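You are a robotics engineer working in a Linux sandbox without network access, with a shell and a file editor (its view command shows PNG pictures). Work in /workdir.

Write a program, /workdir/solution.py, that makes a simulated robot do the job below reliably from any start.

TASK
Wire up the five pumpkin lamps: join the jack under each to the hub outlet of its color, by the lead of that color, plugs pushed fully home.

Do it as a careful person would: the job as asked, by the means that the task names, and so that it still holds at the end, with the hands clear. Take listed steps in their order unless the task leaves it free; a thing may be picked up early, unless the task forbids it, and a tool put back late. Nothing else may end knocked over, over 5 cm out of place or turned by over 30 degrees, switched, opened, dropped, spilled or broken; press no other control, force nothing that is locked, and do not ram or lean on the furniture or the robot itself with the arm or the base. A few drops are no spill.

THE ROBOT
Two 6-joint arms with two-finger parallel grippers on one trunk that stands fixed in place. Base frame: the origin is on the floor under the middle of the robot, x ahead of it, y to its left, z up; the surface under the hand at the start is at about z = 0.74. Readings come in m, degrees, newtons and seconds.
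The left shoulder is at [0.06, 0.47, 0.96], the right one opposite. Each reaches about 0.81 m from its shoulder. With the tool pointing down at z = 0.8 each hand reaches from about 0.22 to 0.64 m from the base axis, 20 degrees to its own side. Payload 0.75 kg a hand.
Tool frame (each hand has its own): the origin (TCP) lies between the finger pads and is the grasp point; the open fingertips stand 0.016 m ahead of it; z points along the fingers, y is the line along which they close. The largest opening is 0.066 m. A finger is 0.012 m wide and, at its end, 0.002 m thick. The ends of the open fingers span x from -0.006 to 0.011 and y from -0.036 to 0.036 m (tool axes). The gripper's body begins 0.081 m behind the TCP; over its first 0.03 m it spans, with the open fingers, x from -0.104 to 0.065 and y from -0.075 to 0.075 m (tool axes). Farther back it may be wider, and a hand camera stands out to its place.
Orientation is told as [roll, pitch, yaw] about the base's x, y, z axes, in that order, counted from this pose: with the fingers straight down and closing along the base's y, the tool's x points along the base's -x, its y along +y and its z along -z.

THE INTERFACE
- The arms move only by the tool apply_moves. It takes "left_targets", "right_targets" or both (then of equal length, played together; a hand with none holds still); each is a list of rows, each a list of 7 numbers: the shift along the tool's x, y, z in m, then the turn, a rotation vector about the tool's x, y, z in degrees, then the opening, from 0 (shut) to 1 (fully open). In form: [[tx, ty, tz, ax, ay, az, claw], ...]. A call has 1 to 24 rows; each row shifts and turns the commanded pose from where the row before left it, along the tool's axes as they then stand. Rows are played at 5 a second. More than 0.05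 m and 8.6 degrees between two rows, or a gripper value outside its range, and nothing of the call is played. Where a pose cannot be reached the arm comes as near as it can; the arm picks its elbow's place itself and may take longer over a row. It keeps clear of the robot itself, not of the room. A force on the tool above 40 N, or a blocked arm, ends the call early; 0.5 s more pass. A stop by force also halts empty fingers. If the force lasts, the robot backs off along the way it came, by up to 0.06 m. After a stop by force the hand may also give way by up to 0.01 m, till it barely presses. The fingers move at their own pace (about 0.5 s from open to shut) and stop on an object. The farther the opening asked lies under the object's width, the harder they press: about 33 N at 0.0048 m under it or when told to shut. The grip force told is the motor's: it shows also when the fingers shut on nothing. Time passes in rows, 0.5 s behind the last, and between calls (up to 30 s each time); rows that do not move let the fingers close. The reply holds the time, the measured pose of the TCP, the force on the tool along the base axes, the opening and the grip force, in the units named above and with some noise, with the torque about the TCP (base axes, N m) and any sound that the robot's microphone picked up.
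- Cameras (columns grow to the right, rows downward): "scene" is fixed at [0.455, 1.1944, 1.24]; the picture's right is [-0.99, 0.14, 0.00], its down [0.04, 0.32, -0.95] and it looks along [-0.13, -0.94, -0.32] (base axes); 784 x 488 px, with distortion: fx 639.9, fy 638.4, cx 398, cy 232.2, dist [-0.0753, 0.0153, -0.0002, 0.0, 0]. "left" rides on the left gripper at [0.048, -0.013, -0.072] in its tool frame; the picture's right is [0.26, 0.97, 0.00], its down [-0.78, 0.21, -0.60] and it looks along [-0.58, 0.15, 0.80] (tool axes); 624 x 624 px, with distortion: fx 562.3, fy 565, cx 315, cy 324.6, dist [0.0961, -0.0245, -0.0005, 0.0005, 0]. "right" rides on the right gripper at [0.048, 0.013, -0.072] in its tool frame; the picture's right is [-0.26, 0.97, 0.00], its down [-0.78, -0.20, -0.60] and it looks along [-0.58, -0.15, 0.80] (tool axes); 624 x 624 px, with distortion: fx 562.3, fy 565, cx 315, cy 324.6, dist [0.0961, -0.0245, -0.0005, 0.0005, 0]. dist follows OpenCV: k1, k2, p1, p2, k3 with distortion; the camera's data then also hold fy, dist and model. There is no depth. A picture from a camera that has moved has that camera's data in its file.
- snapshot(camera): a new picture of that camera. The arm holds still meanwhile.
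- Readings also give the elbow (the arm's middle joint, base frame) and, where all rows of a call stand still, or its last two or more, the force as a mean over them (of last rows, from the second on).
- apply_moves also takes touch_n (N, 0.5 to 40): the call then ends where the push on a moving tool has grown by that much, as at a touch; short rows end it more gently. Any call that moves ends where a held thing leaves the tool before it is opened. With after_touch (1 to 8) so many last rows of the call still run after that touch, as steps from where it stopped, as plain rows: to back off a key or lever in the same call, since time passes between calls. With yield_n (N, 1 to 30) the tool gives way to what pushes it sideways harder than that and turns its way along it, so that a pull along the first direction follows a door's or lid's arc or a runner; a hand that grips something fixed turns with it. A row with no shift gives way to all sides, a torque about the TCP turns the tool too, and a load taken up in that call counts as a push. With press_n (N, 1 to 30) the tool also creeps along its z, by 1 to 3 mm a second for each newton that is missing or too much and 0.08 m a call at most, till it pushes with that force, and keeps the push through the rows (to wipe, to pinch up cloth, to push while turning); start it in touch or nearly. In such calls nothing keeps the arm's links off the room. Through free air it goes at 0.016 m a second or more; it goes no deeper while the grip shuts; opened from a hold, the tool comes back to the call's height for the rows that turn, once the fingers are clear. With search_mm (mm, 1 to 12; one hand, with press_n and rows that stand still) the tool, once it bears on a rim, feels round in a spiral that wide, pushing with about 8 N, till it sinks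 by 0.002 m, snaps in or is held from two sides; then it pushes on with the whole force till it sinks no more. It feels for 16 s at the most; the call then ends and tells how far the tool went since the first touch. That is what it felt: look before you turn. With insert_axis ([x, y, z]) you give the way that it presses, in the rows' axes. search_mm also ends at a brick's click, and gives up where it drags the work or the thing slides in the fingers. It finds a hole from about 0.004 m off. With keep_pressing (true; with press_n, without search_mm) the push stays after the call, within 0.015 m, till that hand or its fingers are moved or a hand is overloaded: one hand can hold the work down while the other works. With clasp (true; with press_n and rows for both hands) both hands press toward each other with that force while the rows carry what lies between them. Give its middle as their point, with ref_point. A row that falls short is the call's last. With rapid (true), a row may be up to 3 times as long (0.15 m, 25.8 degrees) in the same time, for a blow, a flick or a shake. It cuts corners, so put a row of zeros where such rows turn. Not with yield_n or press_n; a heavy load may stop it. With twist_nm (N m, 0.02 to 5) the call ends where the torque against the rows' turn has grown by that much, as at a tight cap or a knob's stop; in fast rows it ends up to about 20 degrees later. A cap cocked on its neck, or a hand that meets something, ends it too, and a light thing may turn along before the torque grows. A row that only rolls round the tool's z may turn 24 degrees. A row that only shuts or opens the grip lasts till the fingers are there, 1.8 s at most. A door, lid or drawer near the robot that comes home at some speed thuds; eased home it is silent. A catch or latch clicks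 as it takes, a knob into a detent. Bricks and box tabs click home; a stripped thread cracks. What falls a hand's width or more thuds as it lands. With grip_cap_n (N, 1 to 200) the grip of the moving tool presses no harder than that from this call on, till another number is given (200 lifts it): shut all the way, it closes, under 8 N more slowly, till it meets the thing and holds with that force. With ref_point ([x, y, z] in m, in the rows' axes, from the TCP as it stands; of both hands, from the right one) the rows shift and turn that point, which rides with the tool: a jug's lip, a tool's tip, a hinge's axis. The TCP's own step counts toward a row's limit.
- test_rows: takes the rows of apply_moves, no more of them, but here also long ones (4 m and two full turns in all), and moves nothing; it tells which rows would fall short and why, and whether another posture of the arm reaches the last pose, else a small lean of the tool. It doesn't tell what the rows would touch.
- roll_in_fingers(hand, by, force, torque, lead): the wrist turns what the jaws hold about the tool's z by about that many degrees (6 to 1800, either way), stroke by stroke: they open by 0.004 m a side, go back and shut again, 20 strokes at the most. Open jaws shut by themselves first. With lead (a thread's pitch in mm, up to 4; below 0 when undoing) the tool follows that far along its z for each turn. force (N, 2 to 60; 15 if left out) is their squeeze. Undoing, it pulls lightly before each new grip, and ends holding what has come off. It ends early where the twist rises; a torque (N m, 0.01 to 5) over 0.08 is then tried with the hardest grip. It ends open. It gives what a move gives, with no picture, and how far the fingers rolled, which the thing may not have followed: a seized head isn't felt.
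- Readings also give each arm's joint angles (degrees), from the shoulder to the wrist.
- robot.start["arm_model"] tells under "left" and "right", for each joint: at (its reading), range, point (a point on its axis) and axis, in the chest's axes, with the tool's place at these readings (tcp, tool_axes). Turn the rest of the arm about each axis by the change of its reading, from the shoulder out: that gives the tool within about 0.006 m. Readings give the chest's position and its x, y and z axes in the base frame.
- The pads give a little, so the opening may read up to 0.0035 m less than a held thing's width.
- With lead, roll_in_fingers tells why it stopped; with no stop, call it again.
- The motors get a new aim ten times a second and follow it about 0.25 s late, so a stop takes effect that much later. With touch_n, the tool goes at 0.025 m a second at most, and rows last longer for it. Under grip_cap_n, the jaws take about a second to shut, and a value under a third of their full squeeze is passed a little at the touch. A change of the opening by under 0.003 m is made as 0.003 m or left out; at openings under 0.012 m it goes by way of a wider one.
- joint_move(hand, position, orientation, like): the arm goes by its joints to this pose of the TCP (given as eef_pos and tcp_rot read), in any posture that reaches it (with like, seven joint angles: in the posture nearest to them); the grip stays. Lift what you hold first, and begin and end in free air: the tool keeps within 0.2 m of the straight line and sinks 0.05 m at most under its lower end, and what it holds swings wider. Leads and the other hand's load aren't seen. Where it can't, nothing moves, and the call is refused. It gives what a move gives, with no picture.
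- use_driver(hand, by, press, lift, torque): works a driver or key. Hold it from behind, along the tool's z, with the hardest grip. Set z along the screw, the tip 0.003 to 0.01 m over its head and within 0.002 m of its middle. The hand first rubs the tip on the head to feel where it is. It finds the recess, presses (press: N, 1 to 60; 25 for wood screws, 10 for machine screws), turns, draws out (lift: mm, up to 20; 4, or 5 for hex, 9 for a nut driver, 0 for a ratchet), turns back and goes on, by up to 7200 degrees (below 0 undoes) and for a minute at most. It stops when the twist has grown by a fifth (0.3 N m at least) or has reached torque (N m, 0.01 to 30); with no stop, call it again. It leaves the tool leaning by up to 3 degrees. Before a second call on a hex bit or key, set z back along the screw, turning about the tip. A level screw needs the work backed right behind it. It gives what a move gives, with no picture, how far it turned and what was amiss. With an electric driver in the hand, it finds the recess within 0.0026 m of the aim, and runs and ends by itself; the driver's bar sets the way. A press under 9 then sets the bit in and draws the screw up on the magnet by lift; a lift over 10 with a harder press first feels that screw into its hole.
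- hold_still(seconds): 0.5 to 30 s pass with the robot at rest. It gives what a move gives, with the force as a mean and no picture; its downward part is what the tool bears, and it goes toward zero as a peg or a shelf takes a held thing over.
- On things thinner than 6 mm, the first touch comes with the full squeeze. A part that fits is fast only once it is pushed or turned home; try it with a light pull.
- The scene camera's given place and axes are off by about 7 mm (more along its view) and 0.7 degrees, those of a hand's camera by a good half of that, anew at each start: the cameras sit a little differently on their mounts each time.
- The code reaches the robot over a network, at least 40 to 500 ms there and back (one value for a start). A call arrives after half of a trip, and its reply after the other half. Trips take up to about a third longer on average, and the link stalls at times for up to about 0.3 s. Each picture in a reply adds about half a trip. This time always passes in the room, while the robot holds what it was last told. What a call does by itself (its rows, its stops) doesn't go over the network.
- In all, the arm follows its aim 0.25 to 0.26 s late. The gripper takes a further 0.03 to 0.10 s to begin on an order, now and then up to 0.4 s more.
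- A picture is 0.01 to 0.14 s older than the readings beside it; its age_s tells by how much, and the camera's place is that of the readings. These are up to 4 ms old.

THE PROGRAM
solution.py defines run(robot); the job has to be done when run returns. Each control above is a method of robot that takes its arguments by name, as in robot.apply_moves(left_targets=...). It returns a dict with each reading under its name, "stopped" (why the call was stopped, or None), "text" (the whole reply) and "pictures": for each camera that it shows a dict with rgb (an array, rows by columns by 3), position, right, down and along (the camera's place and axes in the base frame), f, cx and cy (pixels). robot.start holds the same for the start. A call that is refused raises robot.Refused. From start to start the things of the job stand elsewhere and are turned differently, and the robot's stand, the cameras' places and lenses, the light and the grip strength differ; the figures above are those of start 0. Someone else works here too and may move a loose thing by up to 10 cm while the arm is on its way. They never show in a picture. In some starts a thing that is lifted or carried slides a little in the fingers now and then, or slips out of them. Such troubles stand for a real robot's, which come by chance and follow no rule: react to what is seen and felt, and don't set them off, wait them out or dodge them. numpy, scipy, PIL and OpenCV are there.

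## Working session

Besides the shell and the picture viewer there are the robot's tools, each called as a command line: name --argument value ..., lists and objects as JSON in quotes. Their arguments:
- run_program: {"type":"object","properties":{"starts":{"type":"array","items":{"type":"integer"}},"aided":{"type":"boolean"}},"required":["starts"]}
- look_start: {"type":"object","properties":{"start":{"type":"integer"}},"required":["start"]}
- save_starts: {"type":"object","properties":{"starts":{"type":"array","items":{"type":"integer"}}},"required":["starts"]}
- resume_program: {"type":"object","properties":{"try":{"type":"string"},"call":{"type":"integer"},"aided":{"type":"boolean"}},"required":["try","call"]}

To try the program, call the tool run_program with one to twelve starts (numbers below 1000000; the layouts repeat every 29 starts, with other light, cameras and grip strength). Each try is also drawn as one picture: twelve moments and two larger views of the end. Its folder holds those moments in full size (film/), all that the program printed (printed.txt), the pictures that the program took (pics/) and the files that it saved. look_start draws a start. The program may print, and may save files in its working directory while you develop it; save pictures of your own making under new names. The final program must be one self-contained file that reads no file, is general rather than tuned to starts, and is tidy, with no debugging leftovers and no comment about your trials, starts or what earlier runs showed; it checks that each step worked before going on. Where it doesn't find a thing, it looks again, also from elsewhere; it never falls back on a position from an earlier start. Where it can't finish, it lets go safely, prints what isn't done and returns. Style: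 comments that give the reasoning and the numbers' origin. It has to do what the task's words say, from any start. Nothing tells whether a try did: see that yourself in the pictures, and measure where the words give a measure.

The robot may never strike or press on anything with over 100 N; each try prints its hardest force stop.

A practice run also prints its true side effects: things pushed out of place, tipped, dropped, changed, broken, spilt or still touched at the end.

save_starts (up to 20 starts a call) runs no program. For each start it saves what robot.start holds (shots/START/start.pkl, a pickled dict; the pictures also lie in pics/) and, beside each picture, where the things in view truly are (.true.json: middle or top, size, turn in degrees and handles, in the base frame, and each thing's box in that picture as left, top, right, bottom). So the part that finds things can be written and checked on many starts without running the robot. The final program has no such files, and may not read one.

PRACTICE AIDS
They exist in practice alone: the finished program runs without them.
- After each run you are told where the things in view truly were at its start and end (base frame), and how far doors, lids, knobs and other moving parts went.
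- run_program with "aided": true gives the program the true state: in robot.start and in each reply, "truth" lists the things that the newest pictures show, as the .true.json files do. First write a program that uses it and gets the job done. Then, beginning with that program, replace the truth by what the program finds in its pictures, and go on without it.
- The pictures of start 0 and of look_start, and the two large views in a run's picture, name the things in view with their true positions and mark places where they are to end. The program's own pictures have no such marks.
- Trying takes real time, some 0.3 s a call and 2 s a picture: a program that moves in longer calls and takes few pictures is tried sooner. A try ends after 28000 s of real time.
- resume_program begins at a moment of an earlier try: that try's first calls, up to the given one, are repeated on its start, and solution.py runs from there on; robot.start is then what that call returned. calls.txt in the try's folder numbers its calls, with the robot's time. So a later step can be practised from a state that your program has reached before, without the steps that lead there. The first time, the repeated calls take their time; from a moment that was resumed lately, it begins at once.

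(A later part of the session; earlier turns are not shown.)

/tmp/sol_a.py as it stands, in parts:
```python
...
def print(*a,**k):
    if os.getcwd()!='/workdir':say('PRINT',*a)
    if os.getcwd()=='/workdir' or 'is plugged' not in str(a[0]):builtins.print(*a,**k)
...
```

```bash
cd /workdir && sed -n 260,540p src/60_work.py; cat dev/dbg.py; cat lg.sh
```

```text
        cost = (40 * np.maximum(np.abs(lands[:, 0] - front + 0.13) - 0.03, 0) + 10 * np.maximum(np.abs(lands[:, 1]) - 0.3, 0)
                + 5 * np.linalg.norm(goals - point, axis=1))
        usable = (drawn > 0.04) & (anchor is None or np.linalg.norm(goals - anchor, axis=1) < free)
        return [(cost[k], [np.r_[point[:2], height], goals[k]]) for k in np.argsort(cost + 100 * ~usable)[:12] if usable[k]]

    def hoists(self, point, anchor, free):
        """The same for a plug that hangs over the table's edge, and whose weight would undo a short drag. The pinch
        swings about the plugged end: up and as far from the edge as it can, then down to one side."""
        edge, ways = np.array([self.station.place[0] - TABLE_DEPTH, anchor[1], TABLE_Z]), []
        for share, slope, side in lattice([1, 0.85], rad(np.arange(60, 121, 7.5)), [-1, 1]):
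            swing = [direction(np.pi, slope), direction(side * (np.pi - slope), rad(45)), direction(side * rad(95))]
            path = [anchor + min(share * free, 0.25) * way for way in swing]
            drawn = np.linalg.norm(path[0] - edge) + free - CORD_L
            ways.append((abs(path[-1][1] - point[1]) - 40 * min(drawn, 0.08), [point + 0.02 * EZ, *path]))
        return ways

    def towing_way(self, colour, end, hanging):
        """(grasp, stretch of cord, poses of the tool) for drawing out the cord's end."""
        station, table, anchor = self.station, self.table, self.anchor(colour)
        points, lengths = table.follow_cord(colour, end)
        frees = np.full(len(points), np.inf)
        if anchor is not None:
            # A way over the map's cells is some 5 % longer than the cord; a tenth is kept as slack.
            frees = 0.9 * np.fmax(0.95 * table.follow_cord(colour, anchor)[1], np.linalg.norm(points - anchor, axis=1))
        ways = []
        for point, length, free in zip(points[::3], lengths[::3], frees[::3]):
            near = points[np.linalg.norm(points - point, axis=1) < 0.014]
            _, spread, axes = np.linalg.svd(near - near.mean(0))
            # A bare, straight stretch is 3.6 mm wide and fills the 28 mm that are looked at.
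            if length > 0.02 and free > 0.1 and len(near) >= 15 and spread[1] < 0.3 * spread[0]:
                point = near.mean(0)
                stretch = Plug(colour, point + axes[0] * GRIP_BEHIND, axes[0])
                trouble = (5 * length + 80 * table.clutter(stretch, 0.016, True)
                           + 2 * sum(same_place(p, stretch) for _, p, _ in self.failures))
                paths = self.hoists(point, anchor, free) if hanging else self.drags(end, point, length, anchor, free)
                ways += [(trouble + cost, stretch, np.array(path) - point) for cost, path in paths]
        grasps = sorted((Grasp(arm, tilt, flipped) for arm in station.arms for tilt in rad([0, 15, -20, 35]) for flipped in (False, True)),
                        key=lambda grasp: abs(grasp.kind[1]))
        possible = {}
        for _, stretch, shifts in sorted(ways, key=lambda way: way[0]):
            if stretch not in possible:
                possible[stretch] = [grasp for grasp in grasps if grasp.cost(stretch, station, 0.008) is not None]
            for grasp in possible[stretch]:
                # Once it has the cord, the hand may tilt another way to reach farther.
                for then in [grasp] + [g for g in grasps if hanging and g.kind[::2] == grasp.kind[::2]]:
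                    poses = [shifted(grasp.tool(stretch), shifts[0]),
                             *(shifted(then.tool(stretch), shift) for shift in (*shifts[1:], shifts[-1] + 0.048 * EZ))]
                    if (all(grasp.arm.reach(M) is not None for M in poses)
                            and all(station.clearance(M, grasp.opening) > 0.012 for M in poses[1:])):
                        return grasp, stretch, poses
        raise Setback(f"the {colour} cord offers no hold")

    def tow(self, slot):
        """For a plug that the fingers can't get at or that doesn't show: pinch its cord, and draw it out gently."""
        station, colour = self.station, self.station.colours[slot]
        plugs, anchor, hanging = self.loose(colour), self.anchor(colour), False
        if plugs:
            end = plugs[0].tail
        else:
            points, lengths = self.table.follow_cord(colour, station.slot_pose(slot)[:3, 3] if anchor is None else anchor)
            end = points[np.nanargmax(lengths)]
            hanging = anchor is not None and end[0] < station.place[0] - TABLE_DEPTH + 0.02
        grasp, stretch, poses = self.towing_way(colour, end, hanging)
        say("  tow", end * 1e3, hanging, stretch, [M[:3, 3] * 1e3 for M in poses[1:-1]], grasp.kind)  #dbg
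        self.failures.append((slot, stretch, grasp))
        arm = grasp.arm
        arm.opening = RELEASE_OPENING
        station.travel(arm, grasp.tool(stretch, 0.065))
        arm.go(grasp.tool(stretch, 0.02), step=0.015)
        arm.look()  #dbg
        # So thin a thing is caught only with the fingertips on the table; a second try presses them down lightly.
        # A raised cord is held between the fingers' sloping faces and shows no width; the next look will tell.
        for lower in (0.0005, 0.002):
            self.descend(arm, shifted(grasp.tool(stretch), -lower * EZ))
            arm.grip(0)
            say("  width", arm.width)  #dbg
            if arm.width > 0.0006 or lower > 0.001:
                break
            arm.grip(RELEASE_OPENING)
        arm.go(*poses[:-1], step=0.008)
        arm.look()  #dbg
        arm.grip(RELEASE_OPENING)
        arm.go(poses[-1], step=0.02)

    # ------------------------------------------------------------ plugging in

    def plug_in(self, slot):
        """Tells whether the held plug went home; if not, it is still in the hand."""
        station, (arm, colour, _) = self.station, self.holding
        jack = station.slot_pose(slot)
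        way = self.measure_hold() and plugging_lean(station, arm, slot, self.holding[2], rad(3))
        if way is None:
            return False
        held = self.holding[2]
        station.travel(arm, plugging_pose(jack, held, WAY_IN[0][0], way[1], WAY_IN[0][1]), held)
        self.check_hold()
        arm.go(plugging_pose(jack, held, LOOK_DEPTH, way[1]), step=0.015)
        # The height is the least sure measure, so later tries vary it.
        for offset in (0, 0, 0.0012, -0.0012):
            seen = self.measure_hold()
            held = self.holding[2]
            way = seen and plugging_lean(station, arm, slot, held, rad(3))
            if way is None:
                return False
            (pic, camera), lean = seen, way[1]
            hidden = (finger_mask(pic, arm.cal.mount(), arm.width)
                      | plug_mask(pic, arm.cal.mount(), held[:3, 3], held[:3, 0]))
            shift, agreeing = fit_rings(pic, camera, station.fixture, hidden, range(len(SLOTS)))
            say("  rings", shift * 1e3, agreeing, "lean %.0f" % np.degrees(lean), np.degrees(arm.q))  #dbg
            seen_jack = jack @ pose(shift * (agreeing > 25) + offset * EZ)
            self.unsure.add(slot)  # if this goes wrong, the plug may stay behind in the hole
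            if line_up(arm, seen_jack, held, lean) < 0.0025 and push_home(arm, seen_jack, held, PIN_L - 0.0005):
                station.filled.add(slot)
                self.unsure = self.unsure - {slot} if self.open_slots() else set(station.filled)
                self.let_go(arm)
                return True
            arm.go(plugging_pose(seen_jack, held, -0.012, lean), plugging_pose(jack, held, LOOK_DEPTH, lean), step=0.005)
        return False

    def push_again(self, slot, gap):
        """Take hold of a plug that stands out of its hole by the gap, and push it home."""
        station, held, jack = self.station, nominal_hold(), self.station.slot_pose(slot)
        ways = [(plugging_lean(station, arm, slot, held), arm) for arm in station.arms]
        (_, lean), arm = min((way for way in ways if way[0] is not None), key=lambda way: way[0][0])
        arm.opening = RELEASE_OPENING
        on_plug = plugging_pose(jack, held, PIN_L - gap, lean)
        station.travel(arm, on_plug @ pose(-0.05 * EZ))
        arm.go(on_plug @ pose(-0.02 * EZ), step=0.01)
        self.descend(arm, on_plug)
        arm.grip(0)
        say("  width", arm.width)  #dbg
        if 0.009 < arm.width < 0.0125:
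            # The fingers have centred on the plug, so it stands on the hole's axis however the readings differ.
            push_home(arm, jack, inverse(arm.tool) @ jack @ pose(-gap * EX), PIN_L + 0.004)
        self.let_go(arm)

    def verify(self, slot):
        """A pull on a cord may have drawn a plug out, wholly or in part; a lamp glows even with one 3 mm out."""
        gap = self.station.gap(slot)
        if gap is None or gap < FLUSH or gap == np.inf:
            self.unsure.discard(slot)
        if gap is not None and gap < FLUSH:
            self.station.filled.add(slot)
        elif gap is not None:
            if slot in self.station.filled:
                print(f"The plug in the {self.name(slot)} has come loose.")
                self.station.filled.discard(slot)
                self.table.disturbed()
            if gap < np.inf:
                self.setbacks[slot] += 1
                self.push_again(slot, gap)

    def let_go(self, arm):
        """Open, and draw the fingers back along themselves and up, away from the cord."""
        self.holding = None
        arm.grip(RELEASE_OPENING)
        M = arm.tool
        arm.go(shifted(M, -0.02 * M[:3, 2]), shifted(M, -0.04 * M[:3, 2] + 0.02 * EZ), step=0.01)

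    # ------------------------------------------------------------ the whole

    def back_off(self, slot):
        """Nothing in the hand, and the hand clear of the table and the fixture."""
        arm = self.station.active
        if arm is None:
            return
        if self.holding is not None:
            arm.grip(0)
            if arm.width < 0.003:
                self.holding = None
        if self.holding is None and arm.opening < RELEASE_OPENING:
            arm.grip(RELEASE_OPENING)
        M = arm.tool
        if self.holding is not None and self.station.clearance(M, 0, self.holding[2]) < 0.003:
            arm.go(shifted(M, -0.016 * self.station.fixture[:3, 0]), step=0.005)  # the pin may be in a hole
            M = arm.tool
        ways = [shifted(M, d) for d in (-0.05 * M[:3, 2], 0.05 * EZ, 0.04 * (EZ - EX), 0.04 * (EZ + EX))]
        ways = [N for N in ways if arm.reach(N, rad(6)) is not None]
        if ways and (M[2, 3] < TABLE_Z + 0.05 or self.station.clearance(M, arm.width) < 0.02):
            arm.go(max(ways, key=lambda N: min(self.station.clearance(N, arm.width), 0.02)), step=0.015)
        if self.holding is not None:
            self.lay_down(slot)

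    def recover(self, slot, why):
        """After a setback. If a plug can't be laid down in three tries, the fingers let it slide out."""
        for tries in range(5):
            print(f"Setback: {why}.")
            if tries >= 3:
                self.holding = None
                self.table.disturbed()
            try:
                return self.back_off(slot)
            except TROUBLES as again:
                why = again

    def attempt(self, slot, way):
        if way is None:
            self.setbacks[slot] += 0.5
            self.table.disturbed()  # whatever comes of this, the table is looked at anew
            self.tow(slot)
            return
        plug, grasp, direct = way
        self.take(plug, grasp)
        if not direct:
            self.setbacks[slot] += 0.5
            self.lay_down(slot)
        elif self.plug_in(slot):
            print(f"The {self.name(slot)} is plugged.")
        else:
            raise Setback(f"the plug didn't go into the {self.name(slot)}")

    def step(self):
        """Look at a slot that is in doubt, or else make one attempt at the next open one."""
        slot, way = (self.worth_trying(self.unsure) or self.worth_trying(self.open_slots()))[0], None
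        try:
            if slot in self.unsure:
                self.verify(slot)
            else:
                slot, way = self.choose()
                say("== slot", slot, self.name(slot), way and (way[0], way[1].arm.hand, way[1].hold[:3, 0], "lean %.0f" % np.degrees(way[1].lean), way[2]))  #dbg
                self.attempt(slot, way)
        except TROUBLES as why:
            self.setbacks[slot] += 1
            if way is not None:
                self.failures.append((slot, *way[:2]))
            self.recover(slot, why)
        for arm in self.station.arms:
            if arm.heard_pop:
                arm.heard_pop = False
                self.setbacks[slot] += 1
                self.unsure |= self.station.filled

    def prepare(self):
        """Measure the arms and the fixture, and look the table over."""
        station = self.station
        for arm in station.arms:
            station.park(arm)
        for arm in station.arms:
            station.calibrate(arm)
        station.read_colours()
        say(station.colours)  #dbg
        for view in VIEWS[3:] + VIEWS[:3]:
            self.table.look(view)

    def work(self):
        while self.worth_trying(self.unsure.union(self.open_slots())):
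            mark(self)  #dbg
            self.step()
        mark(self)  #dbg

    def finish(self):
        """Empty hands, well away from the work, and a word on how it stands."""
        for arm in sorted(self.station.arms, key=lambda arm: arm is not self.station.active):
            try:
                self.station.park(arm)
            except TROUBLES as why:
                self.recover(0, why)
        if self.station.colours is None:
            print("Not done: no lead is plugged in.")
        elif self.open_slots():
            print("Not done:", ", ".join(f"the {self.name(slot)}" for slot in self.open_slots()) + ".")
        else:
            print("All five lamps are wired up.")


def run(robot):
    robot = Spy(robot)  #dbg
    job = Wiring(robot)
    for _ in range(3):
        try:
            if job.station.colours is None:
                job.prepare()
            job.work()
            break
        except TROUBLES as why:
            job.recover(0, why)
    job.finish()
import pickle,time,io,json
np.set_printoptions(precision=1,suppress=True,linewidth=250)
N=[0,0.0]
class Spy:
    def __init__(s,robot): s.r=robot;s.start=robot.start;s.Refused=robot.Refused
    def __getattr__(s,k):
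        f=getattr(s.r,k)
        def g(**kw):
            o=f(**kw);N[0]+=1;N[1]=o.get('time',N[1]);return o
        return g
import os,builtins
def say(*a):
    if 'runs' in os.getcwd() or os.getcwd()!='/workdir':
        with open('log.txt','a') as f:builtins.print('[%d]'%N[0],*a,file=f)
    else:builtins.print('[%d]'%N[0],*a,flush=True)
def print(*a,**k):
    if os.getcwd()!='/workdir':say('PRINT',*a)
    if os.getcwd()=='/workdir' or 'is plugged' not in str(a[0]):builtins.print(*a,**k)
Plug.__repr__=lambda p:'%s(%.1f,%.1f,%.1f,%.0f,%.0f|%.2f)'%(p.colour[0],*(p.face*1e3),np.degrees(p.yaw),np.degrees(p.pitch),p.score)
def odd(arm):
    t=[l for l in arm.text.split('\n') if not l.startswith(('left_','right_','chest','left j','right j','time')) and 'stops so far' not in l]
    if t:say('  !!',t)
_OWN=('Wiring','Station','Table','Arm','Calibration','Chain','Plug','Grasp')
def _flat(o,seen):
    if isinstance(o,Spy):return ('@robot',)
    if type(o).__name__ in _OWN:
        if id(o) not in seen:
            seen[id(o)]=[type(o).__name__,None]
            seen[id(o)][1]={k:([] if k=='finger_views' else _flat(v,seen)) for k,v in o.__dict__.items()}
        return ('@obj',id(o))
    if type(o) in(list,tuple):return type(o)(_flat(v,seen) for v in o)
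    return o
def mark(job):
    import gzip
    seen={};root=_flat(job,seen);pickle.dump((root,seen,N[0]),gzip.open('state_%d.pkl'%N[0],'wb'));say('mark t=%.0f'%N[1],sorted(job.station.filled))
def unmark(name,robot=None):
    import gzip
    root,seen,N[0]=pickle.load(gzip.open(name,'rb'));objs={k:object.__new__(globals()[v[0]]) for k,v in seen.items()}
    def un(o):
        if type(o) is tuple and o and isinstance(o[0],str) and o[0]=='@robot':return robot
        if type(o) is tuple and o and isinstance(o[0],str) and o[0]=='@obj':return objs[o[1]]
        if type(o) in(list,tuple):return type(o)(un(v) for v in o)
        return o
    for k,v in seen.items():objs[k].__dict__.update({a:un(b) for a,b in v[1].items()})
    job=un(root)
    for p in job.table.plugs+job.table.doubted:p.__init__(p.colour,p.face,p.axis,p.score,getattr(p,'eye',None))
    job.__dict__.setdefault("unsure",set())
    for a in job.station.arms:a.__dict__.setdefault("heard_pop",False)
    return job
#!/bin/bash
# lg.sh RUN FROM TO [extra-exclude]
awk -v a=${2:-0} -v b=${3:-99999} '{n=substr($1,2)+0; if(n>=a&&n<=b)print}' runs/$1/log.txt | grep -v "   push\|    route [0-9]\|   line\|  down\|view \[\]\|heard: snap\|stops so far\|is plugged${4:+\|$4}" | sed -e "s/np.float64//g;s/np.False_/False/;s/array//;s/the commanded pose is now the measured one//;s/(the readings are from after the stop)//" | cut -c1-170
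```

```bash
cd /workdir && ls runs | grep '^030' && for r in runs/030_*; do echo $r; grep "PRINT" $r/log.txt | grep -v "is plugged" | cut -c1-150; tail -1 $r/calls.txt | cut -c1-80; done
```

```text
030_start19
030_start20
030_start21
030_start22
030_start23
030_start24
030_start25
030_start26
030_start27
030_start28
030_start3
030_start36
runs/030_start19
[492] PRINT Setback: the plug didn't go into the white jack.
[866] PRINT All five lamps are wired up.
866 1314.9 s apply_moves
runs/030_start20
[710] PRINT All five lamps are wired up.
710 1061.7 s apply_moves
runs/030_start21
[375] PRINT Setback: the plug didn't go into the yellow outlet.
[390] PRINT Setback: the yellow plug needs another grip.
[617] PRINT All five lamps are wired up.
617 928.3 s apply_moves
runs/030_start22
[406] PRINT Setback: the yellow plug is not where it was seen.
[537] PRINT Setback: the plug didn't go into the orange outlet.
[568] PRINT Setback: the plug didn't go into the orange outlet.
[591] PRINT Setback: the plug didn't go into the orange jack.
[703] PRINT The plug in the purple outlet has come loose.
[758] PRINT All five lamps are wired up.
758 1065.4 s apply_moves
runs/030_start23
[643] PRINT All five lamps are wired up.
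643 1054.4 s apply_moves
runs/030_start24
[658] PRINT All five lamps are wired up.
658 1051.0 s apply_moves
runs/030_start25
[618] PRINT All five lamps are wired up.
618 937.7 s apply_moves
runs/030_start26
[674] PRINT All five lamps are wired up.
674 1033.7 s apply_moves
runs/030_start27
[635] PRINT All five lamps are wired up.
635 979.2 s apply_moves
runs/030_start28
[454] PRINT Setback: the plug didn't go into the yellow jack.
[643] PRINT The plug in the green jack has come loose.
[680] PRINT All five lamps are wired up.
680 927.6 s apply_moves
runs/030_start3
[225] PRINT Setback: the plug didn't go into the purple jack.
[409] PRINT Setback: the plug didn't go into the white jack.
[479] PRINT Setback: the plug didn't go into the green outlet.
[555] PRINT Setback: the plug didn't go into the green jack.
[668] PRINT Setback: the yellow plug is not where it was seen.
[885] PRINT All five lamps are wired up.
885 1553.6 s apply_moves
runs/030_start36
[693] PRINT All five lamps are wired up.
693 973.0 s apply_moves
```

```bash
cd /workdir && ./lg.sh 030_start22 480 760 'view'; 
```

```text
[483]   seen y(323.2,-122.3,746.9,-50,-1|0.99) was y(323.5,-124.8,746.0,-49,-0|1.00) yellow
[486]   width 0.0106
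[489]   held [-2.1  0.2  0.1] [-0.   0.5 -0.2] bite 5.2 score 0.94 w 0.0112
[493]   held [-2.9  0.3  0.5] [-0.   0.7 -0.6] bite 5.7 score 0.84 w 0.0112
[493]   rings [ 0.1  0.5 -1.4] 70 lean -7 [ 42.3  28.6 102.2 -51.3  35.9  77.8]
[513]    end [8.6 0.4 0.3] True [-14.3  -5.1   0.6]
[516] mark t=702 [0, 1, 2, 4, 5, 6, 7, 8]
[522] == slot 3 orange outlet (o(298.3,-80.2,746.0,-160,-0|0.88), 'left', ([-0.8,  0. ,  0.6]), 'lean 15', True)
[528]   seen o(296.5,-77.1,745.0,-160,1|0.89) was o(298.3,-80.2,746.0,-160,-0|0.88) orange
[534]   width 0.0112
[537]   held [-1.7 -0.3 -6. ] [0.  4.9 0.4] bite 0.2 score 0.91 w 0.0106
[537] PRINT Setback: the plug didn't go into the orange outlet.
[538]   spot o(365.6,80.0,746.0,-120,0|1.00) 0.41054455692556857
[545] mark t=750 [0, 1, 2, 4, 5, 6, 7, 8]
[553] == slot 3 orange outlet (o(310.5,32.7,746.1,-123,0|0.74), 'left', ([-0.8,  0. ,  0.6]), 'lean 0', True)
[558]   seen o(309.8,33.9,745.3,-123,-2|0.86) was o(310.5,32.7,746.1,-123,0|0.74) orange
[565]   width 0.0112
[568]   held [ 0.2 -0.7 -7.5] [ 0.1 23.8  0.4] bite 4.1 score 0.83 w 0.0112
[568] PRINT Setback: the plug didn't go into the orange outlet.
[569]   spot o(385.6,100.0,746.0,-120,0|1.00) 0.0654915012052546
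[575] mark t=804 [0, 1, 2, 4, 5, 6, 7, 8]
[579] == slot 9 orange jack (o(328.3,99.8,746.0,-153,-0|0.71), 'left', ([-0.8,  0. ,  0.6]), 'lean 0', True)
[584]   seen o(327.9,100.8,746.0,-153,-1|1.00) was o(328.3,99.8,746.0,-153,-0|0.71) orange
[588]   width 0.0116
[591]   held [ 1.2 -0.2 -8.6] [-0.1 19.1 -0.8] bite 2.1 score 0.65 w 0.0112
[591] PRINT Setback: the plug didn't go into the orange jack.
[592]   spot o(385.6,200.0,746.0,-120,0|1.00) 0.48062825587091723
[599] mark t=848 [0, 1, 2, 4, 5, 6, 7, 8]
[603] == slot 9 orange jack (o(368.6,209.2,745.1,-171,-25|0.85), 'left', ([-0.8,  0. ,  0.6]), 'lean 0', True)
[608]   seen o(368.6,209.4,746.2,-171,-26|0.99) was o(368.6,209.2,745.1,-171,-25|0.85) orange
[611]   width 0.0109
[614]   held [-1.   0.  -0.1] [-0.  -2.4  0.2] bite 4.3 score 0.94 w 0.0109
[619]   held [-2.9 -0.2  0.5] [0.  0.1 0.3] bite 5.5 score 0.97 w 0.0109
[619]   rings [ 0.6 -0.1 -0.5] 33 lean 15 [ 29.   20.9 114.4 -50.7  26.6  74.1]
[636]    end [ 7.1 -0.3  0.3] True [-13.7   3.9   2.7]
[639] mark t=909 [0, 1, 2, 4, 5, 6, 7, 8, 9]
[643] == slot 3 orange outlet (o(361.6,-75.8,746.0,-138,-0|0.96), 'left', ([-0.8,  0. ,  0.6]), 'lean 15', True)
[648]   seen o(361.5,-70.6,746.3,-138,-10|0.97) was o(361.6,-75.8,746.0,-138,-0|0.96) orange
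[653]   width 0.0112
[656]   held [ 1.2 -0.1  2.5] [0.  0.6 1.2] bite 7.7 score 0.92 w 0.0112
[661]   held [ 2.4 -0.1  2.1] [-0.  -1.2  0.3] bite 6.7 score 0.95 w 0.0112
[661]   rings [-3.6 -0.6  0.2] 29 lean 0 [ 55.2  39.7  96.  -54.5  34.7 101.7]
[685]    end [12.3  0.7 -0.1] True [-20.2   9.7   2.2]
[688] mark t=976 [0, 1, 2, 3, 4, 5, 6, 7, 8, 9]
[691]   inspect 0 gap -1.5 score 0.75 26 [-1.3  0.7 -0.2] [0.7 0.2] False
[691] mark t=980 [0, 1, 2, 3, 4, 5, 6, 7, 8, 9]
[694]   inspect 1 gap 1.0 score 0.93 26 [-1.5  0.3 -0.1] [-2.5 -0.6] False
[694] mark t=983 [0, 1, 2, 3, 4, 5, 6, 7, 8, 9]
[697]   inspect 2 gap 5.7 score 0.72 10 [ 1.1 -0.8  0.2] [-1.6 -0. ] False
[700]   inspect 2 gap 3.4 score 0.84 17 [-0.5 -0.1 -0. ] [-0.8  0.9] False
[703]   inspect 2 gap 1.9 score 0.75 17 [-3.4 -1.   2.4] [0.8 0. ] False
[703] PRINT The plug in the purple outlet has come loose.
[709]   width 0.0119
[721]    end [ 9.8 -1.3  1.6] False [-31.1  13.4  15.2]
[724] mark t=1017 [0, 1, 3, 4, 5, 6, 7, 8, 9]
[727]   inspect 2 gap 5.1 score 0.75 8 [ 5.1 -1.9 -3.6] [-4.   1.6] False
[730]   inspect 2 gap -0.5 score 0.71 16 [-4.3  0.6  4.1] [-3.3  5.2] False
[733]   inspect 2 gap 0.1 score 0.73 18 [ 0.3  0.2 -1.1] [-0.3 -0.7] False
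[733] mark t=1030 [0, 1, 2, 3, 4, 5, 6, 7, 8, 9]
[736]   inspect 3 gap 0.7 score 0.93 21 [-0.4 -0.1 -0.6] [-0.5 -0.6] False
[736] mark t=1034 [0, 1, 2, 3, 4, 5, 6, 7, 8, 9]
[739]   inspect 4 gap 0.6 score 0.86 32 [-0.3  0.2 -0.6] [-0.4  1.2] False
[739] mark t=1038 [0, 1, 2, 3, 4, 5, 6, 7, 8, 9]
[743]   inspect 5 gap 0.6 score 0.93 32 [ 0.1 -0.4 -0.2] [-2.  -0.7] False
[743] mark t=1044 [0, 1, 2, 3, 4, 5, 6, 7, 8, 9]
[746]   inspect 6 gap 0.6 score 0.93 32 [-0.2 -0.4 -0.2] [-1.2 -0.6] False
[746] mark t=1046 [0, 1, 2, 3, 4, 5, 6, 7, 8, 9]
[749]   inspect 7 gap 0.6 score 0.97 32 [-1.2 -2.   0.4] [1.2 1.3] False
[749] mark t=1049 [0, 1, 2, 3, 4, 5, 6, 7, 8, 9]
[753]   inspect 8 gap 0.2 score 0.96 31 [ 0.5 -0.3 -0.6] [-0.2  0.3] False
[753] mark t=1056 [0, 1, 2, 3, 4, 5, 6, 7, 8, 9]
[756]   inspect 9 gap 0.6 score 0.94 32 [-0.3  1.2 -0.2] [-0.3 -0.5] False
[756] mark t=1061 [0, 1, 2, 3, 4, 5, 6, 7, 8, 9]
[758] PRINT All five lamps are wired up.
```

```bash
cd /workdir && ./lg.sh 030_start28 420 690 'view'; 
```

```text
[424]   seen y(375.7,252.6,747.0,97,-0|0.94) was y(374.0,253.8,746.0,97,-0|0.93) yellow
[428]   width 0.0106
[429]   spot y(375.5,100.0,746.0,60,0|1.00) 1.1083869000543136
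[435] mark t=588 [0, 1, 2, 4, 6, 7, 8]
[438] == slot 5 yellow jack (y(374.3,115.7,746.0,81,-0|0.98), 'right', ([-0.8,  0. ,  0.6]), 'lean 0', True)
[443]   seen y(372.5,114.4,745.7,81,-0|1.00) was y(374.3,115.7,746.0,81,-0|0.98) yellow
[447]   width 0.0106
[450]   held [ 0.1  0.  -0.5] [ 0.  -0.6 -0.5] bite 4.3 score 0.92 w 0.0106
[454]   held [ 2.2 -0.1  7.9] [  0.2 -33.8  -0.7] bite 0.9 score 0.95 w 0.0110
[454] PRINT Setback: the plug didn't go into the yellow jack.
[455]   spot y(415.5,-320.0,746.0,-60,0|1.00) 0.1663679135805442
[461] mark t=633 [0, 1, 2, 4, 6, 7, 8]
[464] == slot 5 yellow jack (y(412.3,-313.1,746.0,-53,0|1.00), 'right', ([-0.8,  0. ,  0.6]), 'lean 0', True)
[468]   seen y(411.2,-310.3,747.5,-53,2|0.97) was y(412.3,-313.1,746.0,-53,0|1.00) yellow
[472]   width 0.011
[475]   held [-0.3  0.1  1.8] [-0.   0.2 -0.6] bite 6.8 score 0.95 w 0.0110
[479]   held [-0.4  0.1  1.9] [ 0.  -0.2 -0.8] bite 6.9 score 0.89 w 0.0110
[479]   rings [-0.1  0.3  0.3] 73 lean -7 [ 35.9  26.  108.3 -54.7  33.   77.3]
[496]    end [7.7 0.3 0.2] True [-12.2  -3.9   2.8]
[499] mark t=681 [0, 1, 2, 4, 5, 6, 7, 8]
[502] == slot 3 orange outlet (o(283.5,-384.5,746.0,-85,-0|0.86), 'right', ([-0.8,  0. ,  0.6]), 'lean 0', True)
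[506]   seen o(282.8,-382.9,745.3,-86,-0|0.96) was o(283.5,-384.5,746.0,-85,-0|0.86) orange
[510]   width 0.0106
[513]   held [-1.4  0.1 -0.2] [ 0.  -0.6 -0.3] bite 4.7 score 0.94 w 0.0106
[518]   held [-1.6  0.1 -0.1] [ 0.  -0.2 -0.5] bite 4.8 score 0.98 w 0.0106
[518]   rings [-0.  -0.3 -0.1] 86 lean 22 [ 59.2  52.9  70.6 -43.7  29.4 100. ]
[543]    end [7.8 0.6 2.1] True [-17.2  -2.8  -2.9]
[546] mark t=742 [0, 1, 2, 3, 4, 5, 6, 7, 8]
[557] == slot 9 orange jack (o(321.5,-299.1,746.1,-87,0|0.94), 'right', ([-0.8,  0. ,  0.6]), 'lean 0', False)
[561]   seen o(320.6,-297.3,745.2,-87,-0|0.98) was o(321.5,-299.1,746.1,-87,0|0.94) orange
[565]   width 0.011
[566]   spot o(355.5,120.0,746.0,40,0|1.00) 1.0578815666500931
[573] mark t=793 [0, 1, 2, 3, 4, 5, 6, 7, 8]
[577] == slot 9 orange jack (o(353.2,120.7,746.0,67,-0|1.00), 'left', ([-0.8,  0. ,  0.6]), 'lean 0', True)
[581]   seen o(353.3,119.3,746.3,68,-2|1.00) was o(353.2,120.7,746.0,67,-0|1.00) None
[585]   width 0.011
[588]   held [-2.6 -0.3  2.2] [0.  0.1 0.2] bite 7.2 score 0.92 w 0.0110
[592]   held [-3.2 -0.3  2.5] [0.  0.3 0.7] bite 7.5 score 0.94 w 0.0110
[592]   rings [-0.4  0.1 -0.1] 70 lean 7 [ 35.5  25.6 108.7 -53.6  31.3  72.7]
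[608]    end [ 6.9 -0.9  0.5] True [-12.2   2.7   4.5]
[611] mark t=845 [0, 1, 2, 3, 4, 5, 6, 7, 8, 9]
[614]   inspect 0 gap 0.7 score 0.85 31 [-0.3  0.2  0.2] [-1.  1.] False
[614] mark t=849 [0, 1, 2, 3, 4, 5, 6, 7, 8, 9]
[617]   inspect 1 gap -0.3 score 0.79 27 [-0.6  0.3  0. ] [-0.5  0.4] False
[617] mark t=852 [0, 1, 2, 3, 4, 5, 6, 7, 8, 9]
[620]   inspect 2 gap 0.4 score 0.96 30 [-0.5  0.2  0.4] [-1.   0.3] False
[620] mark t=855 [0, 1, 2, 3, 4, 5, 6, 7, 8, 9]
[623]   inspect 3 gap 0.4 score 0.99 31 [-0.6  0.3  0.3] [ 2.5 -0.9] False
[623] mark t=858 [0, 1, 2, 3, 4, 5, 6, 7, 8, 9]
[626]   inspect 4 gap 1.2 score 0.92 32 [ 0.2  0.1 -0.8] [1.9 0.6] False
[626] mark t=862 [0, 1, 2, 3, 4, 5, 6, 7, 8, 9]
[630]   inspect 5 gap 0.7 score 0.96 32 [ 0.6 -1.1  0.8] [0.6 0.4] True
[630] mark t=870 [0, 1, 2, 3, 4, 5, 6, 7, 8, 9]
[633]   inspect 6 gap 0.8 score 0.99 31 [-0.1  0.   0.4] [0.4 0.5] False
[633] mark t=873 [0, 1, 2, 3, 4, 5, 6, 7, 8, 9]
[636]   inspect 7 gap 0.4 score 0.94 31 [-1.  -0.4  0.5] [1.6 1.8] False
[636] mark t=876 [0, 1, 2, 3, 4, 5, 6, 7, 8, 9]
[640]   inspect 8 gap 2.0 score 1.00 32 [-0.3  0.6  0.2] [ 2.  -0.3] False
[643]   inspect 8 gap 2.1 score 0.97 32 [-0.7  0.4  0.2] [ 0.8 -0.8] False
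[643] PRINT The plug in the green jack has come loose.
[649]   width 0.0108
[669]    end [16.3 -1.1  1.3] False [-32.7   7.    0.7]
[672] mark t=917 [0, 1, 2, 3, 4, 5, 6, 7, 9]
[675]   inspect 8 gap -0.0 score 0.94 32 [-0.6  0.3  0.3] [-1.   0.8] False
[675] mark t=920 [0, 1, 2, 3, 4, 5, 6, 7, 8, 9]
[678]   inspect 9 gap 0.6 score 0.97 32 [-0.6 -0.2  0.2] [-0.6  0.7] False
[678] mark t=924 [0, 1, 2, 3, 4, 5, 6, 7, 8, 9]
[680] PRINT All five lamps are wired up.
```

```bash
cd /workdir && cat runs/030_*/log.txt | grep inspect | awk '{print $5, $7, $8}' | python3 -c "
import sys,numpy as np
a=np.array([[float(x) for x in l.split()] for l in sys.stdin])
g=a[(a[:,1]>0.72)&(a[:,2]>15)]
print(len(a),len(g));print(np.sort(g[:,0]))
"; grep -c inspect runs/030_*/log.txt; for r in runs/030_*; do grep inspect $r/log.txt | awk -v r=$r '($7<=0.72||$8<=15||$5>0.95||$5<-0.2){print r,$0}' | cut -c1-130; done
```

```text
130 124
[-1.5 -0.3  0.  -0.  -0.   0.1  0.1  0.1  0.1  0.1  0.1  0.1  0.1  0.1
  0.2  0.2  0.2  0.2  0.2  0.2  0.2  0.2  0.2  0.2  0.3  0.3  0.3  0.3
  0.3  0.3  0.3  0.3  0.3  0.3  0.3  0.3  0.3  0.3  0.3  0.3  0.3  0.3
  0.4  0.4  0.4  0.4  0.4  0.4  0.4  0.4  0.4  0.4  0.4  0.4  0.4  0.4
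  0.4  0.5  0.5  0.5  0.5  0.5  0.5  0.5  0.5  0.5  0.5  0.6  0.6  0.6
  0.6  0.6  0.6  0.6  0.6  0.6  0.6  0.6  0.6  0.6  0.6  0.6  0.6  0.6
  0.6  0.7  0.7  0.7  0.7  0.7  0.7  0.7  0.7  0.7  0.7  0.7  0.8  0.8
  0.8  0.8  0.8  0.8  0.8  0.8  0.9  0.9  0.9  0.9  0.9  0.9  0.9  0.9
  1.   1.   1.   1.   1.1  1.2  1.2  1.4  1.9  2.   2.1  3.4]
runs/030_start19/log.txt:11
runs/030_start20/log.txt:10
runs/030_start21/log.txt:10
runs/030_start22/log.txt:15
runs/030_start23/log.txt:10
runs/030_start24/log.txt:10
runs/030_start25/log.txt:10
runs/030_start26/log.txt:10
runs/030_start27/log.txt:10
runs/030_start28/log.txt:12
runs/030_start3/log.txt:12
runs/030_start36/log.txt:10
runs/030_start19 [503]   inspect 7 gap 3.0 score 0.64 31 [-0.6 -1.7  0.9] [-3.1 -4.6] True
runs/030_start20 [680]   inspect 0 gap 1.0 score 0.91 30 [-0.5  0.1  0.3] [2.7 0.7] False
runs/030_start20 [692]   inspect 4 gap 1.0 score 0.89 31 [-1.3 -0.1  0.1] [0.7 1.3] False
runs/030_start21 [605]   inspect 6 gap 1.4 score 0.93 32 [ 0.3 -0.   0.1] [-0.3  0.7] False
runs/030_start22 [691]   inspect 0 gap -1.5 score 0.75 26 [-1.3  0.7 -0.2] [0.7 0.2] False
runs/030_start22 [694]   inspect 1 gap 1.0 score 0.93 26 [-1.5  0.3 -0.1] [-2.5 -0.6] False
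runs/030_start22 [697]   inspect 2 gap 5.7 score 0.72 10 [ 1.1 -0.8  0.2] [-1.6 -0. ] False
runs/030_start22 [700]   inspect 2 gap 3.4 score 0.84 17 [-0.5 -0.1 -0. ] [-0.8  0.9] False
runs/030_start22 [703]   inspect 2 gap 1.9 score 0.75 17 [-3.4 -1.   2.4] [0.8 0. ] False
runs/030_start22 [727]   inspect 2 gap 5.1 score 0.75 8 [ 5.1 -1.9 -3.6] [-4.   1.6] False
runs/030_start22 [730]   inspect 2 gap -0.5 score 0.71 16 [-4.3  0.6  4.1] [-3.3  5.2] False
runs/030_start23 [634]   inspect 7 gap 1.0 score 0.95 31 [-0.6 -1.  -0.1] [0.9 2.3] False
runs/030_start25 [591]   inspect 1 gap 1.2 score 0.96 31 [-0.5 -0.2 -0.2] [-1.6  0.4] False
runs/030_start28 [617]   inspect 1 gap -0.3 score 0.79 27 [-0.6  0.3  0. ] [-0.5  0.4] False
runs/030_start28 [626]   inspect 4 gap 1.2 score 0.92 32 [ 0.2  0.1 -0.8] [1.9 0.6] False
runs/030_start28 [640]   inspect 8 gap 2.0 score 1.00 32 [-0.3  0.6  0.2] [ 2.  -0.3] False
runs/030_start28 [643]   inspect 8 gap 2.1 score 0.97 32 [-0.7  0.4  0.2] [ 0.8 -0.8] False
runs/030_start3 [237]   inspect 6 gap 3.0 score 0.56 31 [-0.1  0.3  0.3] [-2.9  4.9] True
runs/030_start3 [421]   inspect 7 gap 3.0 score 0.46 31 [-0.6 -1.4  0.3] [0.6 0.4] True
runs/030_start36 [691]   inspect 9 gap 1.1 score 0.99 32 [ 0.9 -0.   0.4] [-0.5  0.6] False
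```

```bash
cd /workdir && ./lg.sh 030_start3 190 700 'view\|mark\|width'; 
```

```text
[192]   held [-3.5 -0.3  2.6] [-0.  -2.8  0.3] bite 7.0 score 0.89 w 0.0109
[192]   rings [-0.3  0.  -0.2] 96 lean -22 [ 59.6  52.8  59.3 -32.2  37.7  89.7]
[222]   !! ['stopped in row 1 (left hand): the arm was blocked; ']
[225]   held [-6.5 -0.2  3.7] [-0.  -7.   0.4] bite 7.5 score 0.88 w 0.0109
[225] PRINT Setback: the plug didn't go into the purple jack.
[227]   spot p(344.9,-60.0,746.0,-20,0|1.00) 0.6942766117997896
[237]   inspect 6 gap 3.0 score 0.56 31 [-0.1  0.3  0.3] [-2.9  4.9] True
[241] == slot 6 purple jack (p(347.3,-62.7,746.0,-21,-0|0.96), 'right', ([-0.8,  0. ,  0.6]), 'lean 0', True)
[245]   seen p(345.6,-61.9,745.6,-21,0|0.99) was p(347.3,-62.7,746.0,-21,-0|0.96) purple
[252]   held [-0.6  0.3  1.6] [0.  1.  0.3] bite 6.9 score 0.88 w 0.0112
[256]   held [0.6 0.1 1.3] [-0.  -0.6  0.1] bite 6.2 score 0.86 w 0.0109
[256]   rings [-1.2 -0.1  0.1] 65 lean 0 [ 56.   37.3  86.5 -47.2  44.4  89. ]
[277]    end [9.9 0.7 0.5] True [-12.8  -5.3   0.9]
[283] == slot 0 white outlet (w(354.2,-162.4,746.0,123,-0|0.87), 'right', ([-0.8,  0. ,  0.6]), 'lean 0', True)
[288]   seen w(354.7,-162.9,746.3,124,1|0.91) was w(354.2,-162.4,746.0,123,-0|0.87) white
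[295]   held [ 2.1 -0.2  0.6] [-0.  -1.2  0.3] bite 5.2 score 0.84 w 0.0109
[300]   held [1.5 0.1 0.5] [-0.  -0.1  0.7] bite 5.4 score 0.80 w 0.0109
[300]   rings [-1.7  0.  -0.2] 109 lean 0 [ 63.6  43.2  86.2 -48.4  45.3  98.8]
[326]    end [11.2  1.   1.8] True [-12.9   5.5  -5.6]
[332] == slot 7 white jack (w(431.5,-122.6,746.0,17,0|0.94), 'right', ([-0.8,  0. ,  0.6]), 'lean -8', True)
[336]   seen w(429.7,-122.9,747.0,17,0|0.99) was w(431.5,-122.6,746.0,17,0|0.94) white
[343]   held [-0.5  0.3 -0. ] [0.  0.3 0.2] bite 5.1 score 0.87 w 0.0109
[347]   held [-0.7  0.3  0.1] [0.  0.3 0.2] bite 5.2 score 0.89 w 0.0109
[347]   rings [-0.4 -0.1 -0.9] 79 lean 22 [ 59.6  48.8  67.4 -39.3  34.9  95.6]
[375]   !! ['stopped in row 1 (right hand): the arm was blocked; ']
[378]   held [-2.8  0.2  1.2] [-0.  -3.6  0. ] bite 5.4 score 0.88 w 0.0109
[378]   rings [-0.3 -0.2 -1. ] 67 lean 22 [ 59.6  48.6  68.1 -39.9  34.5  96.3]
[406]   !! ['stopped in row 1 (right hand): the arm was blocked; ']
[409]   held [-5.7  0.1  2.7] [ 0.  -9.3 -0.1] bite 6.0 score 0.87 w 0.0109
[409] PRINT Setback: the plug didn't go into the white jack.
[411]   spot w(324.9,100.0,746.0,40,0|1.00) 0.5520595977857317
[421]   inspect 7 gap 3.0 score 0.46 31 [-0.6 -1.4  0.3] [0.6 0.4] True
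[425] == slot 7 white jack (w(323.6,107.6,746.0,76,0|0.94), 'left', ([-0.8,  0. ,  0.6]), 'lean 0', True)
[429]   seen w(323.0,106.1,746.9,75,-0|0.91) was w(323.6,107.6,746.0,76,0|0.94) white
[436]   held [1.1 0.1 1.7] [ 0.  -1.6 -0.3] bite 6.2 score 0.88 w 0.0109
[440]   held [-0.1 -0.   2. ] [-0.  -0.5  0.2] bite 6.9 score 0.89 w 0.0109
[440]   rings [ 0.4  0.1 -0. ] 115 lean 0 [ 55.9  40.4  79.2 -35.7  49.   80.1]
[461]    end [ 8.9 -0.4  0.5] True [-16.4   7.8  -0.5]
[467] == slot 4 green outlet (g(369.9,286.4,746.0,-78,-1|0.96), 'left', ([-0.8,  0. ,  0.6]), 'lean 0', True)
[472]   seen g(370.9,286.1,746.1,-79,2|0.95) was g(369.9,286.4,746.0,-78,-1|0.96) green
[474]   bears [-9.3  2.3 16.6]
[479]   held [-5.6 -0.3  0.8] [-0.   2.4 -0.3] bite 6.2 score 0.91 w 0.0109
[479] PRINT Setback: the plug didn't go into the green outlet.
[480]   spot g(364.9,180.0,746.0,-120,0|1.00) -0.11215875522438448
[494] == slot 4 green outlet (g(363.2,178.5,746.0,-119,-0|0.93), 'left', ([-0.8,  0. ,  0.6]), 'lean 0', True)
[499]   seen g(364.7,178.7,746.5,-119,-0|1.00) was g(363.2,178.5,746.0,-119,-0|0.93) green
[506]   held [-1.2 -0.1  1.8] [-0.  -1.6  0.1] bite 6.4 score 0.89 w 0.0109
[511]   held [-1.7 -0.1  1.7] [ 0.  -1.7 -0.1] bite 6.3 score 0.92 w 0.0109
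[511]   rings [ 0.2  0.1 -0.4] 155 lean 0 [ 54.8  31.1 111.3 -58.   32.3 107. ]
[531]    end [ 8.3 -0.5  0.5] True [-12.2   4.1   1.9]
[537] == slot 8 green jack (g(260.6,262.2,746.0,-136,-0|0.91), 'left', ([-0.8,  0. ,  0.6]), 'lean 0', True)
[542]   seen g(261.9,262.0,746.3,-136,-0|1.00) was g(260.6,262.2,746.0,-136,-0|0.91) green
[545]   bears [-7.   1.2 13.1]
[550]   held [-4.9 -0.1 -1.8] [0.  2.4 0.2] bite 3.7 score 0.88 w 0.0109
[555]   held [-5.7 -0.2 -1. ] [-0.  -0.7  0. ] bite 3.9 score 0.89 w 0.0109
[555] PRINT Setback: the plug didn't go into the green jack.
[557]   spot g(364.9,260.0,746.0,60,0|1.00) 0.3508352565432565
[566] == slot 8 green jack (g(369.0,258.2,746.1,64,0|1.00), 'left', ([-0.8,  0. ,  0.6]), 'lean 0', True)
[570]   seen g(368.5,257.1,747.0,64,-2|1.00) was g(369.0,258.2,746.1,64,0|1.00) green
[576]   held [-0.  -0.2  1.1] [-0.   0.3 -0. ] bite 6.2 score 0.95 w 0.0109
[580]   held [-0.2 -0.1  1.2] [0.  0.4 0.3] bite 6.3 score 0.92 w 0.0109
[580]   rings [ 0.5 -0.1 -0.3] 51 lean 0 [ 45.8  24.8 109.2 -50.3  32.7  89.5]
[601]    end [ 8.7 -0.3  0.4] True [-15.6   6.3   3.1]
[607] == slot 1 yellow outlet (y(270.8,444.8,746.0,74,-0|0.91), 'left', ([-0.8,  0. ,  0.6]), 'lean 15', True)
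[611]   seen y(270.4,443.8,746.7,74,-1|0.99) was y(270.8,444.8,746.0,74,-0|0.91) yellow
[621]   held [ 0.9 -0.1 -0.6] [0.  0.  0.3] bite 4.4 score 0.92 w 0.0109
[626]   held [ 0.6 -0.1 -0.5] [0.  0.4 0.8] bite 4.6 score 0.92 w 0.0109
[626]   rings [ 0.  -0.1  0.2] 132 lean 0 [ 64.8  48.6  75.4 -41.5  50.4  92.8]
[650]    end [ 8.4 -0.8  1.7] True [-19.2   6.2  -0.3]
[663] == slot 5 yellow jack (y(226.4,452.0,746.0,86,-0|0.97), 'left', ([-1.,  0.,  0.]), 'lean 15', False)
[668]   seen y(227.7,447.4,746.2,90,-1|0.30) was y(226.4,452.0,746.0,86,-0|0.97) None
[668] PRINT Setback: the yellow plug is not where it was seen.
[679] == slot 5 yellow jack (y(223.9,419.4,746.0,93,-0|1.00), 'left', ([-1.,  0.,  0.]), 'lean 15', False)
[684]   seen y(223.1,419.5,745.9,93,-1|0.96) was y(223.9,419.4,746.0,93,-0|1.00) yellow
[686]   bears [-2.3 -0.3 24.9]
[692]   spot y(364.9,120.0,746.0,60,0|1.00) 1.003925325069103
```

```bash
cd /workdir && awk '{n=substr($1,2)+0; if(n>=347&&n<=409)print}' runs/030_start3/log.txt | cut -c1-140; cat runs/030_start3/printed.txt; ls runs/030_start3 | head -30
```

```text
[347]   held [-0.7  0.3  0.1] [0.  0.3 0.2] bite 5.2 score 0.89 w 0.0109
[347]   rings [-0.4 -0.1 -0.9] 79 lean 22 [ 59.6  48.8  67.4 -39.3  34.9  95.6]
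[348]    line [-6.9  1.1 -4.3]
[349]    line [-7.  -1.2 -0.1]
[349]    push [-7.  -1.2 -0.1] 0.0 [-5.1 -6.6  0.8] 0.0109
[350]    push [-6.   0.7 -0.1] -1.0 [-4.1 -8.1  1.6] 0.0109
[351]    push [-5.   0.5 -0.2] -0.6 [-4.5 -6.7  1.1] 0.0109
[352]    push [-4.   0.   0.2] 0.2 [-5.3 -7.1  1.2] 0.0109
[353]    push [-3.  -0.3  0.4] 0.0 [-5.1 -7.7  1.7] 0.0109
[354]    push [-1.5  0.1  0.6] -1.1 [-4.  -7.1  1.2] 0.0112
[355]    push [-1.3  0.1  0.6] 1.2 [-6.3 -8.3  2.8] 0.0109
[356]    push [-0.6  0.4  0.1] 1.4 [-6.5 -8.2  2.3] 0.0109
[357]    push [-0.   0.7 -0.1] 3.0 [-8.1 -9.4  3.3] 0.0109
[358]    push [ 0.2  1.  -0.3] 5.2 [-10.3 -10.8   3.7] 0.0109
[359]    push [ 0.4  1.  -0.3] 3.8 [-8.9 -9.4  4.4] 0.0109
[360]    push [1.4 1.  0. ] 0.4 [-5.5 -1.1  1.9] 0.0109
[361]    push [ 1.5  1.  -0. ] 3.5 [-8.6 -4.4  2.8] 0.0109
[362]    push [ 2.1  0.8 -0.3] 5.3 [-10.4  -9.9   2. ] 0.0109
[363]    push [ 2.4  0.9 -0.3] 4.6 [-9.7 -4.5  1.5] 0.0109
[364]    push [3.  1.1 0.1] 5.1 [-10.2  -1.6   2.1] 0.0109
[365]    push [ 3.   1.2 -0. ] 6.9 [-12.   -3.7   2.3] 0.0109
[366]    push [3.3 1.3 0.1] 8.2 [-13.3  -4.5   0.3] 0.0109
[367]    push [3.4 1.4 0.2] 12.8 [-17.9 -10.3   2.5] 0.0109
[368]    push [3.5 1.5 0.2] 15.8 [-20.9 -12.1   1.4] 0.0109
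[369]    push [3.5 1.6 0.1] 14.2 [-19.3  -7.9   0.6] 0.0109
[370]    push [3.6 1.9 0.1] 14.0 [-19.1  -3.   -0.3] 0.0109
[371]    push [3.9 2.  0.2] 15.2 [-20.3  -4.8   0.8] 0.0109
[372]    push [4.  2.2 0.3] 16.5 [-21.6  -6.7   0.6] 0.0112
[373]    push [5.1 2.  0.2] 15.6 [-20.7  -4.9   0.7] 0.0112
[374]    push [5.2 1.9 0.2] 14.6 [-19.8   0.2   0.2] 0.0112
[375]   !! ['stopped in row 1 (right hand): the arm was blocked; the commanded pose is now the measured one']
[378]   held [-2.8  0.2  1.2] [-0.  -3.6  0. ] bite 5.4 score 0.88 w 0.0109
[378]   rings [-0.3 -0.2 -1. ] 67 lean 22 [ 59.6  48.6  68.1 -39.9  34.5  96.3]
[379]    line [-7.7  1.8  4.7]
[380]    line [-7.1 -0.  -0.2]
[380]    push [-7.1 -0.  -0.2] 0.0 [-5.2 -7.7  1.5] 0.0109
[381]    push [-6.6  0.2 -0.1] 0.1 [-5.3 -6.9  0.4] 0.0109
[382]    push [-4.5 -1.  -0.1] -0.8 [-4.4 -7.   0.4] 0.0109
[383]    push [-4.1 -0.  -0.8] 0.1 [-5.3 -7.8  1.7] 0.0109
[384]    push [-3.6 -0.3 -0.4] -0.6 [-4.6 -6.   1.1] 0.0109
[385]    push [-1.3 -0.   1.7] 0.8 [-6.  -6.9  1.6] 0.0109
[386]    push [-0.8  0.2  1.4] 3.0 [ -8.2 -10.1   4.3] 0.0109
[387]    push [-1.   0.5  1. ] 3.9 [-9.1 -9.   3.6] 0.0109
[388]    push [-1.   0.7  0.8] 2.7 [-7.9 -5.6  3.6] 0.0109
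[389]    push [-0.5  1.   0.6] 1.9 [-7.1 -6.   3.8] 0.0109
[390]    push [-0.4  1.1  0.2] 4.6 [-9.8 -7.1  3.7] 0.0109
[391]    push [1.  0.9 0.3] 4.9 [-10.1  -7.8   2.9] 0.0109
[392]    push [1.8 1.  0.4] 5.6 [-10.8  -9.    3.6] 0.0109
[393]    push [1.9 1.1 0.4] 5.3 [-10.5  -5.3   3.3] 0.0109
[394]    push [2.8 1.1 0.2] 4.3 [-9.5 -3.6  1.9] 0.0109
[395]    push [3.2 1.2 0.1] 7.7 [-12.9  -7.9   3.9] 0.0109
[396]    push [3.3 1.3 0. ] 12.8 [-18.  -11.2   4.4] 0.0109
[397]    push [ 3.3  1.4 -0.1] 11.4 [-16.6 -10.4   2.2] 0.0109
[398]    push [ 3.6  1.4 -0.1] 13.0 [-18.2  -8.6   3.6] 0.0109
[399]    push [ 3.8  1.8 -0.1] 18.0 [-23.1 -16.6   3.1] 0.0112
[400]    push [ 3.8  1.8 -0.2] 13.6 [-18.8  -3.5   0.6] 0.0112
[401]    push [ 3.9  2.  -0.3] 15.2 [-20.4  -7.1   1.9] 0.0112
[402]    push [ 4.1  1.9 -0.3] 14.8 [-20.   -2.9  -0.8] 0.0112
[403]    push [ 4.2  2.  -0.2] 13.3 [-18.5  -2.1   2.4] 0.0112
[404]    push [ 5.4  2.4 -0.2] 16.0 [-21.2  -3.2  -0.6] 0.0109
[405]    push [ 5.4  2.3 -0.3] 12.8 [-18.1   0.9  -0.9] 0.0112
[406]   !! ['stopped in row 1 (right hand): the arm was blocked; the commanded pose is now the measured one']
[409]   held [-5.7  0.1  2.7] [ 0.  -9.3 -0.1] bite 6.0 score 0.87 w 0.0109
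[409] PRINT Setback: the plug didn't go into the white jack.
Setback: the plug didn't go into the purple jack.
Setback: the plug didn't go into the white jack.
Setback: the plug didn't go into the green outlet.
Setback: the plug didn't go into the green jack.
Setback: the yellow plug is not where it was seen.
All five lamps are wired up.
calls.txt
film
film.png
log.txt
pics
printed.txt
solution.py
state_104.pkl
state_143.pkl
state_234.pkl
state_237.pkl
state_280.pkl
state_329.pkl
state_418.pkl
state_421.pkl
state_464.pkl
state_487.pkl
state_534.pkl
state_563.pkl
state_604.pkl
state_653.pkl
state_669.pkl
state_698.pkl
state_737.pkl
state_784.pkl
state_812.pkl
state_851.pkl
state_854.pkl
state_857.pkl
state_860.pkl
```

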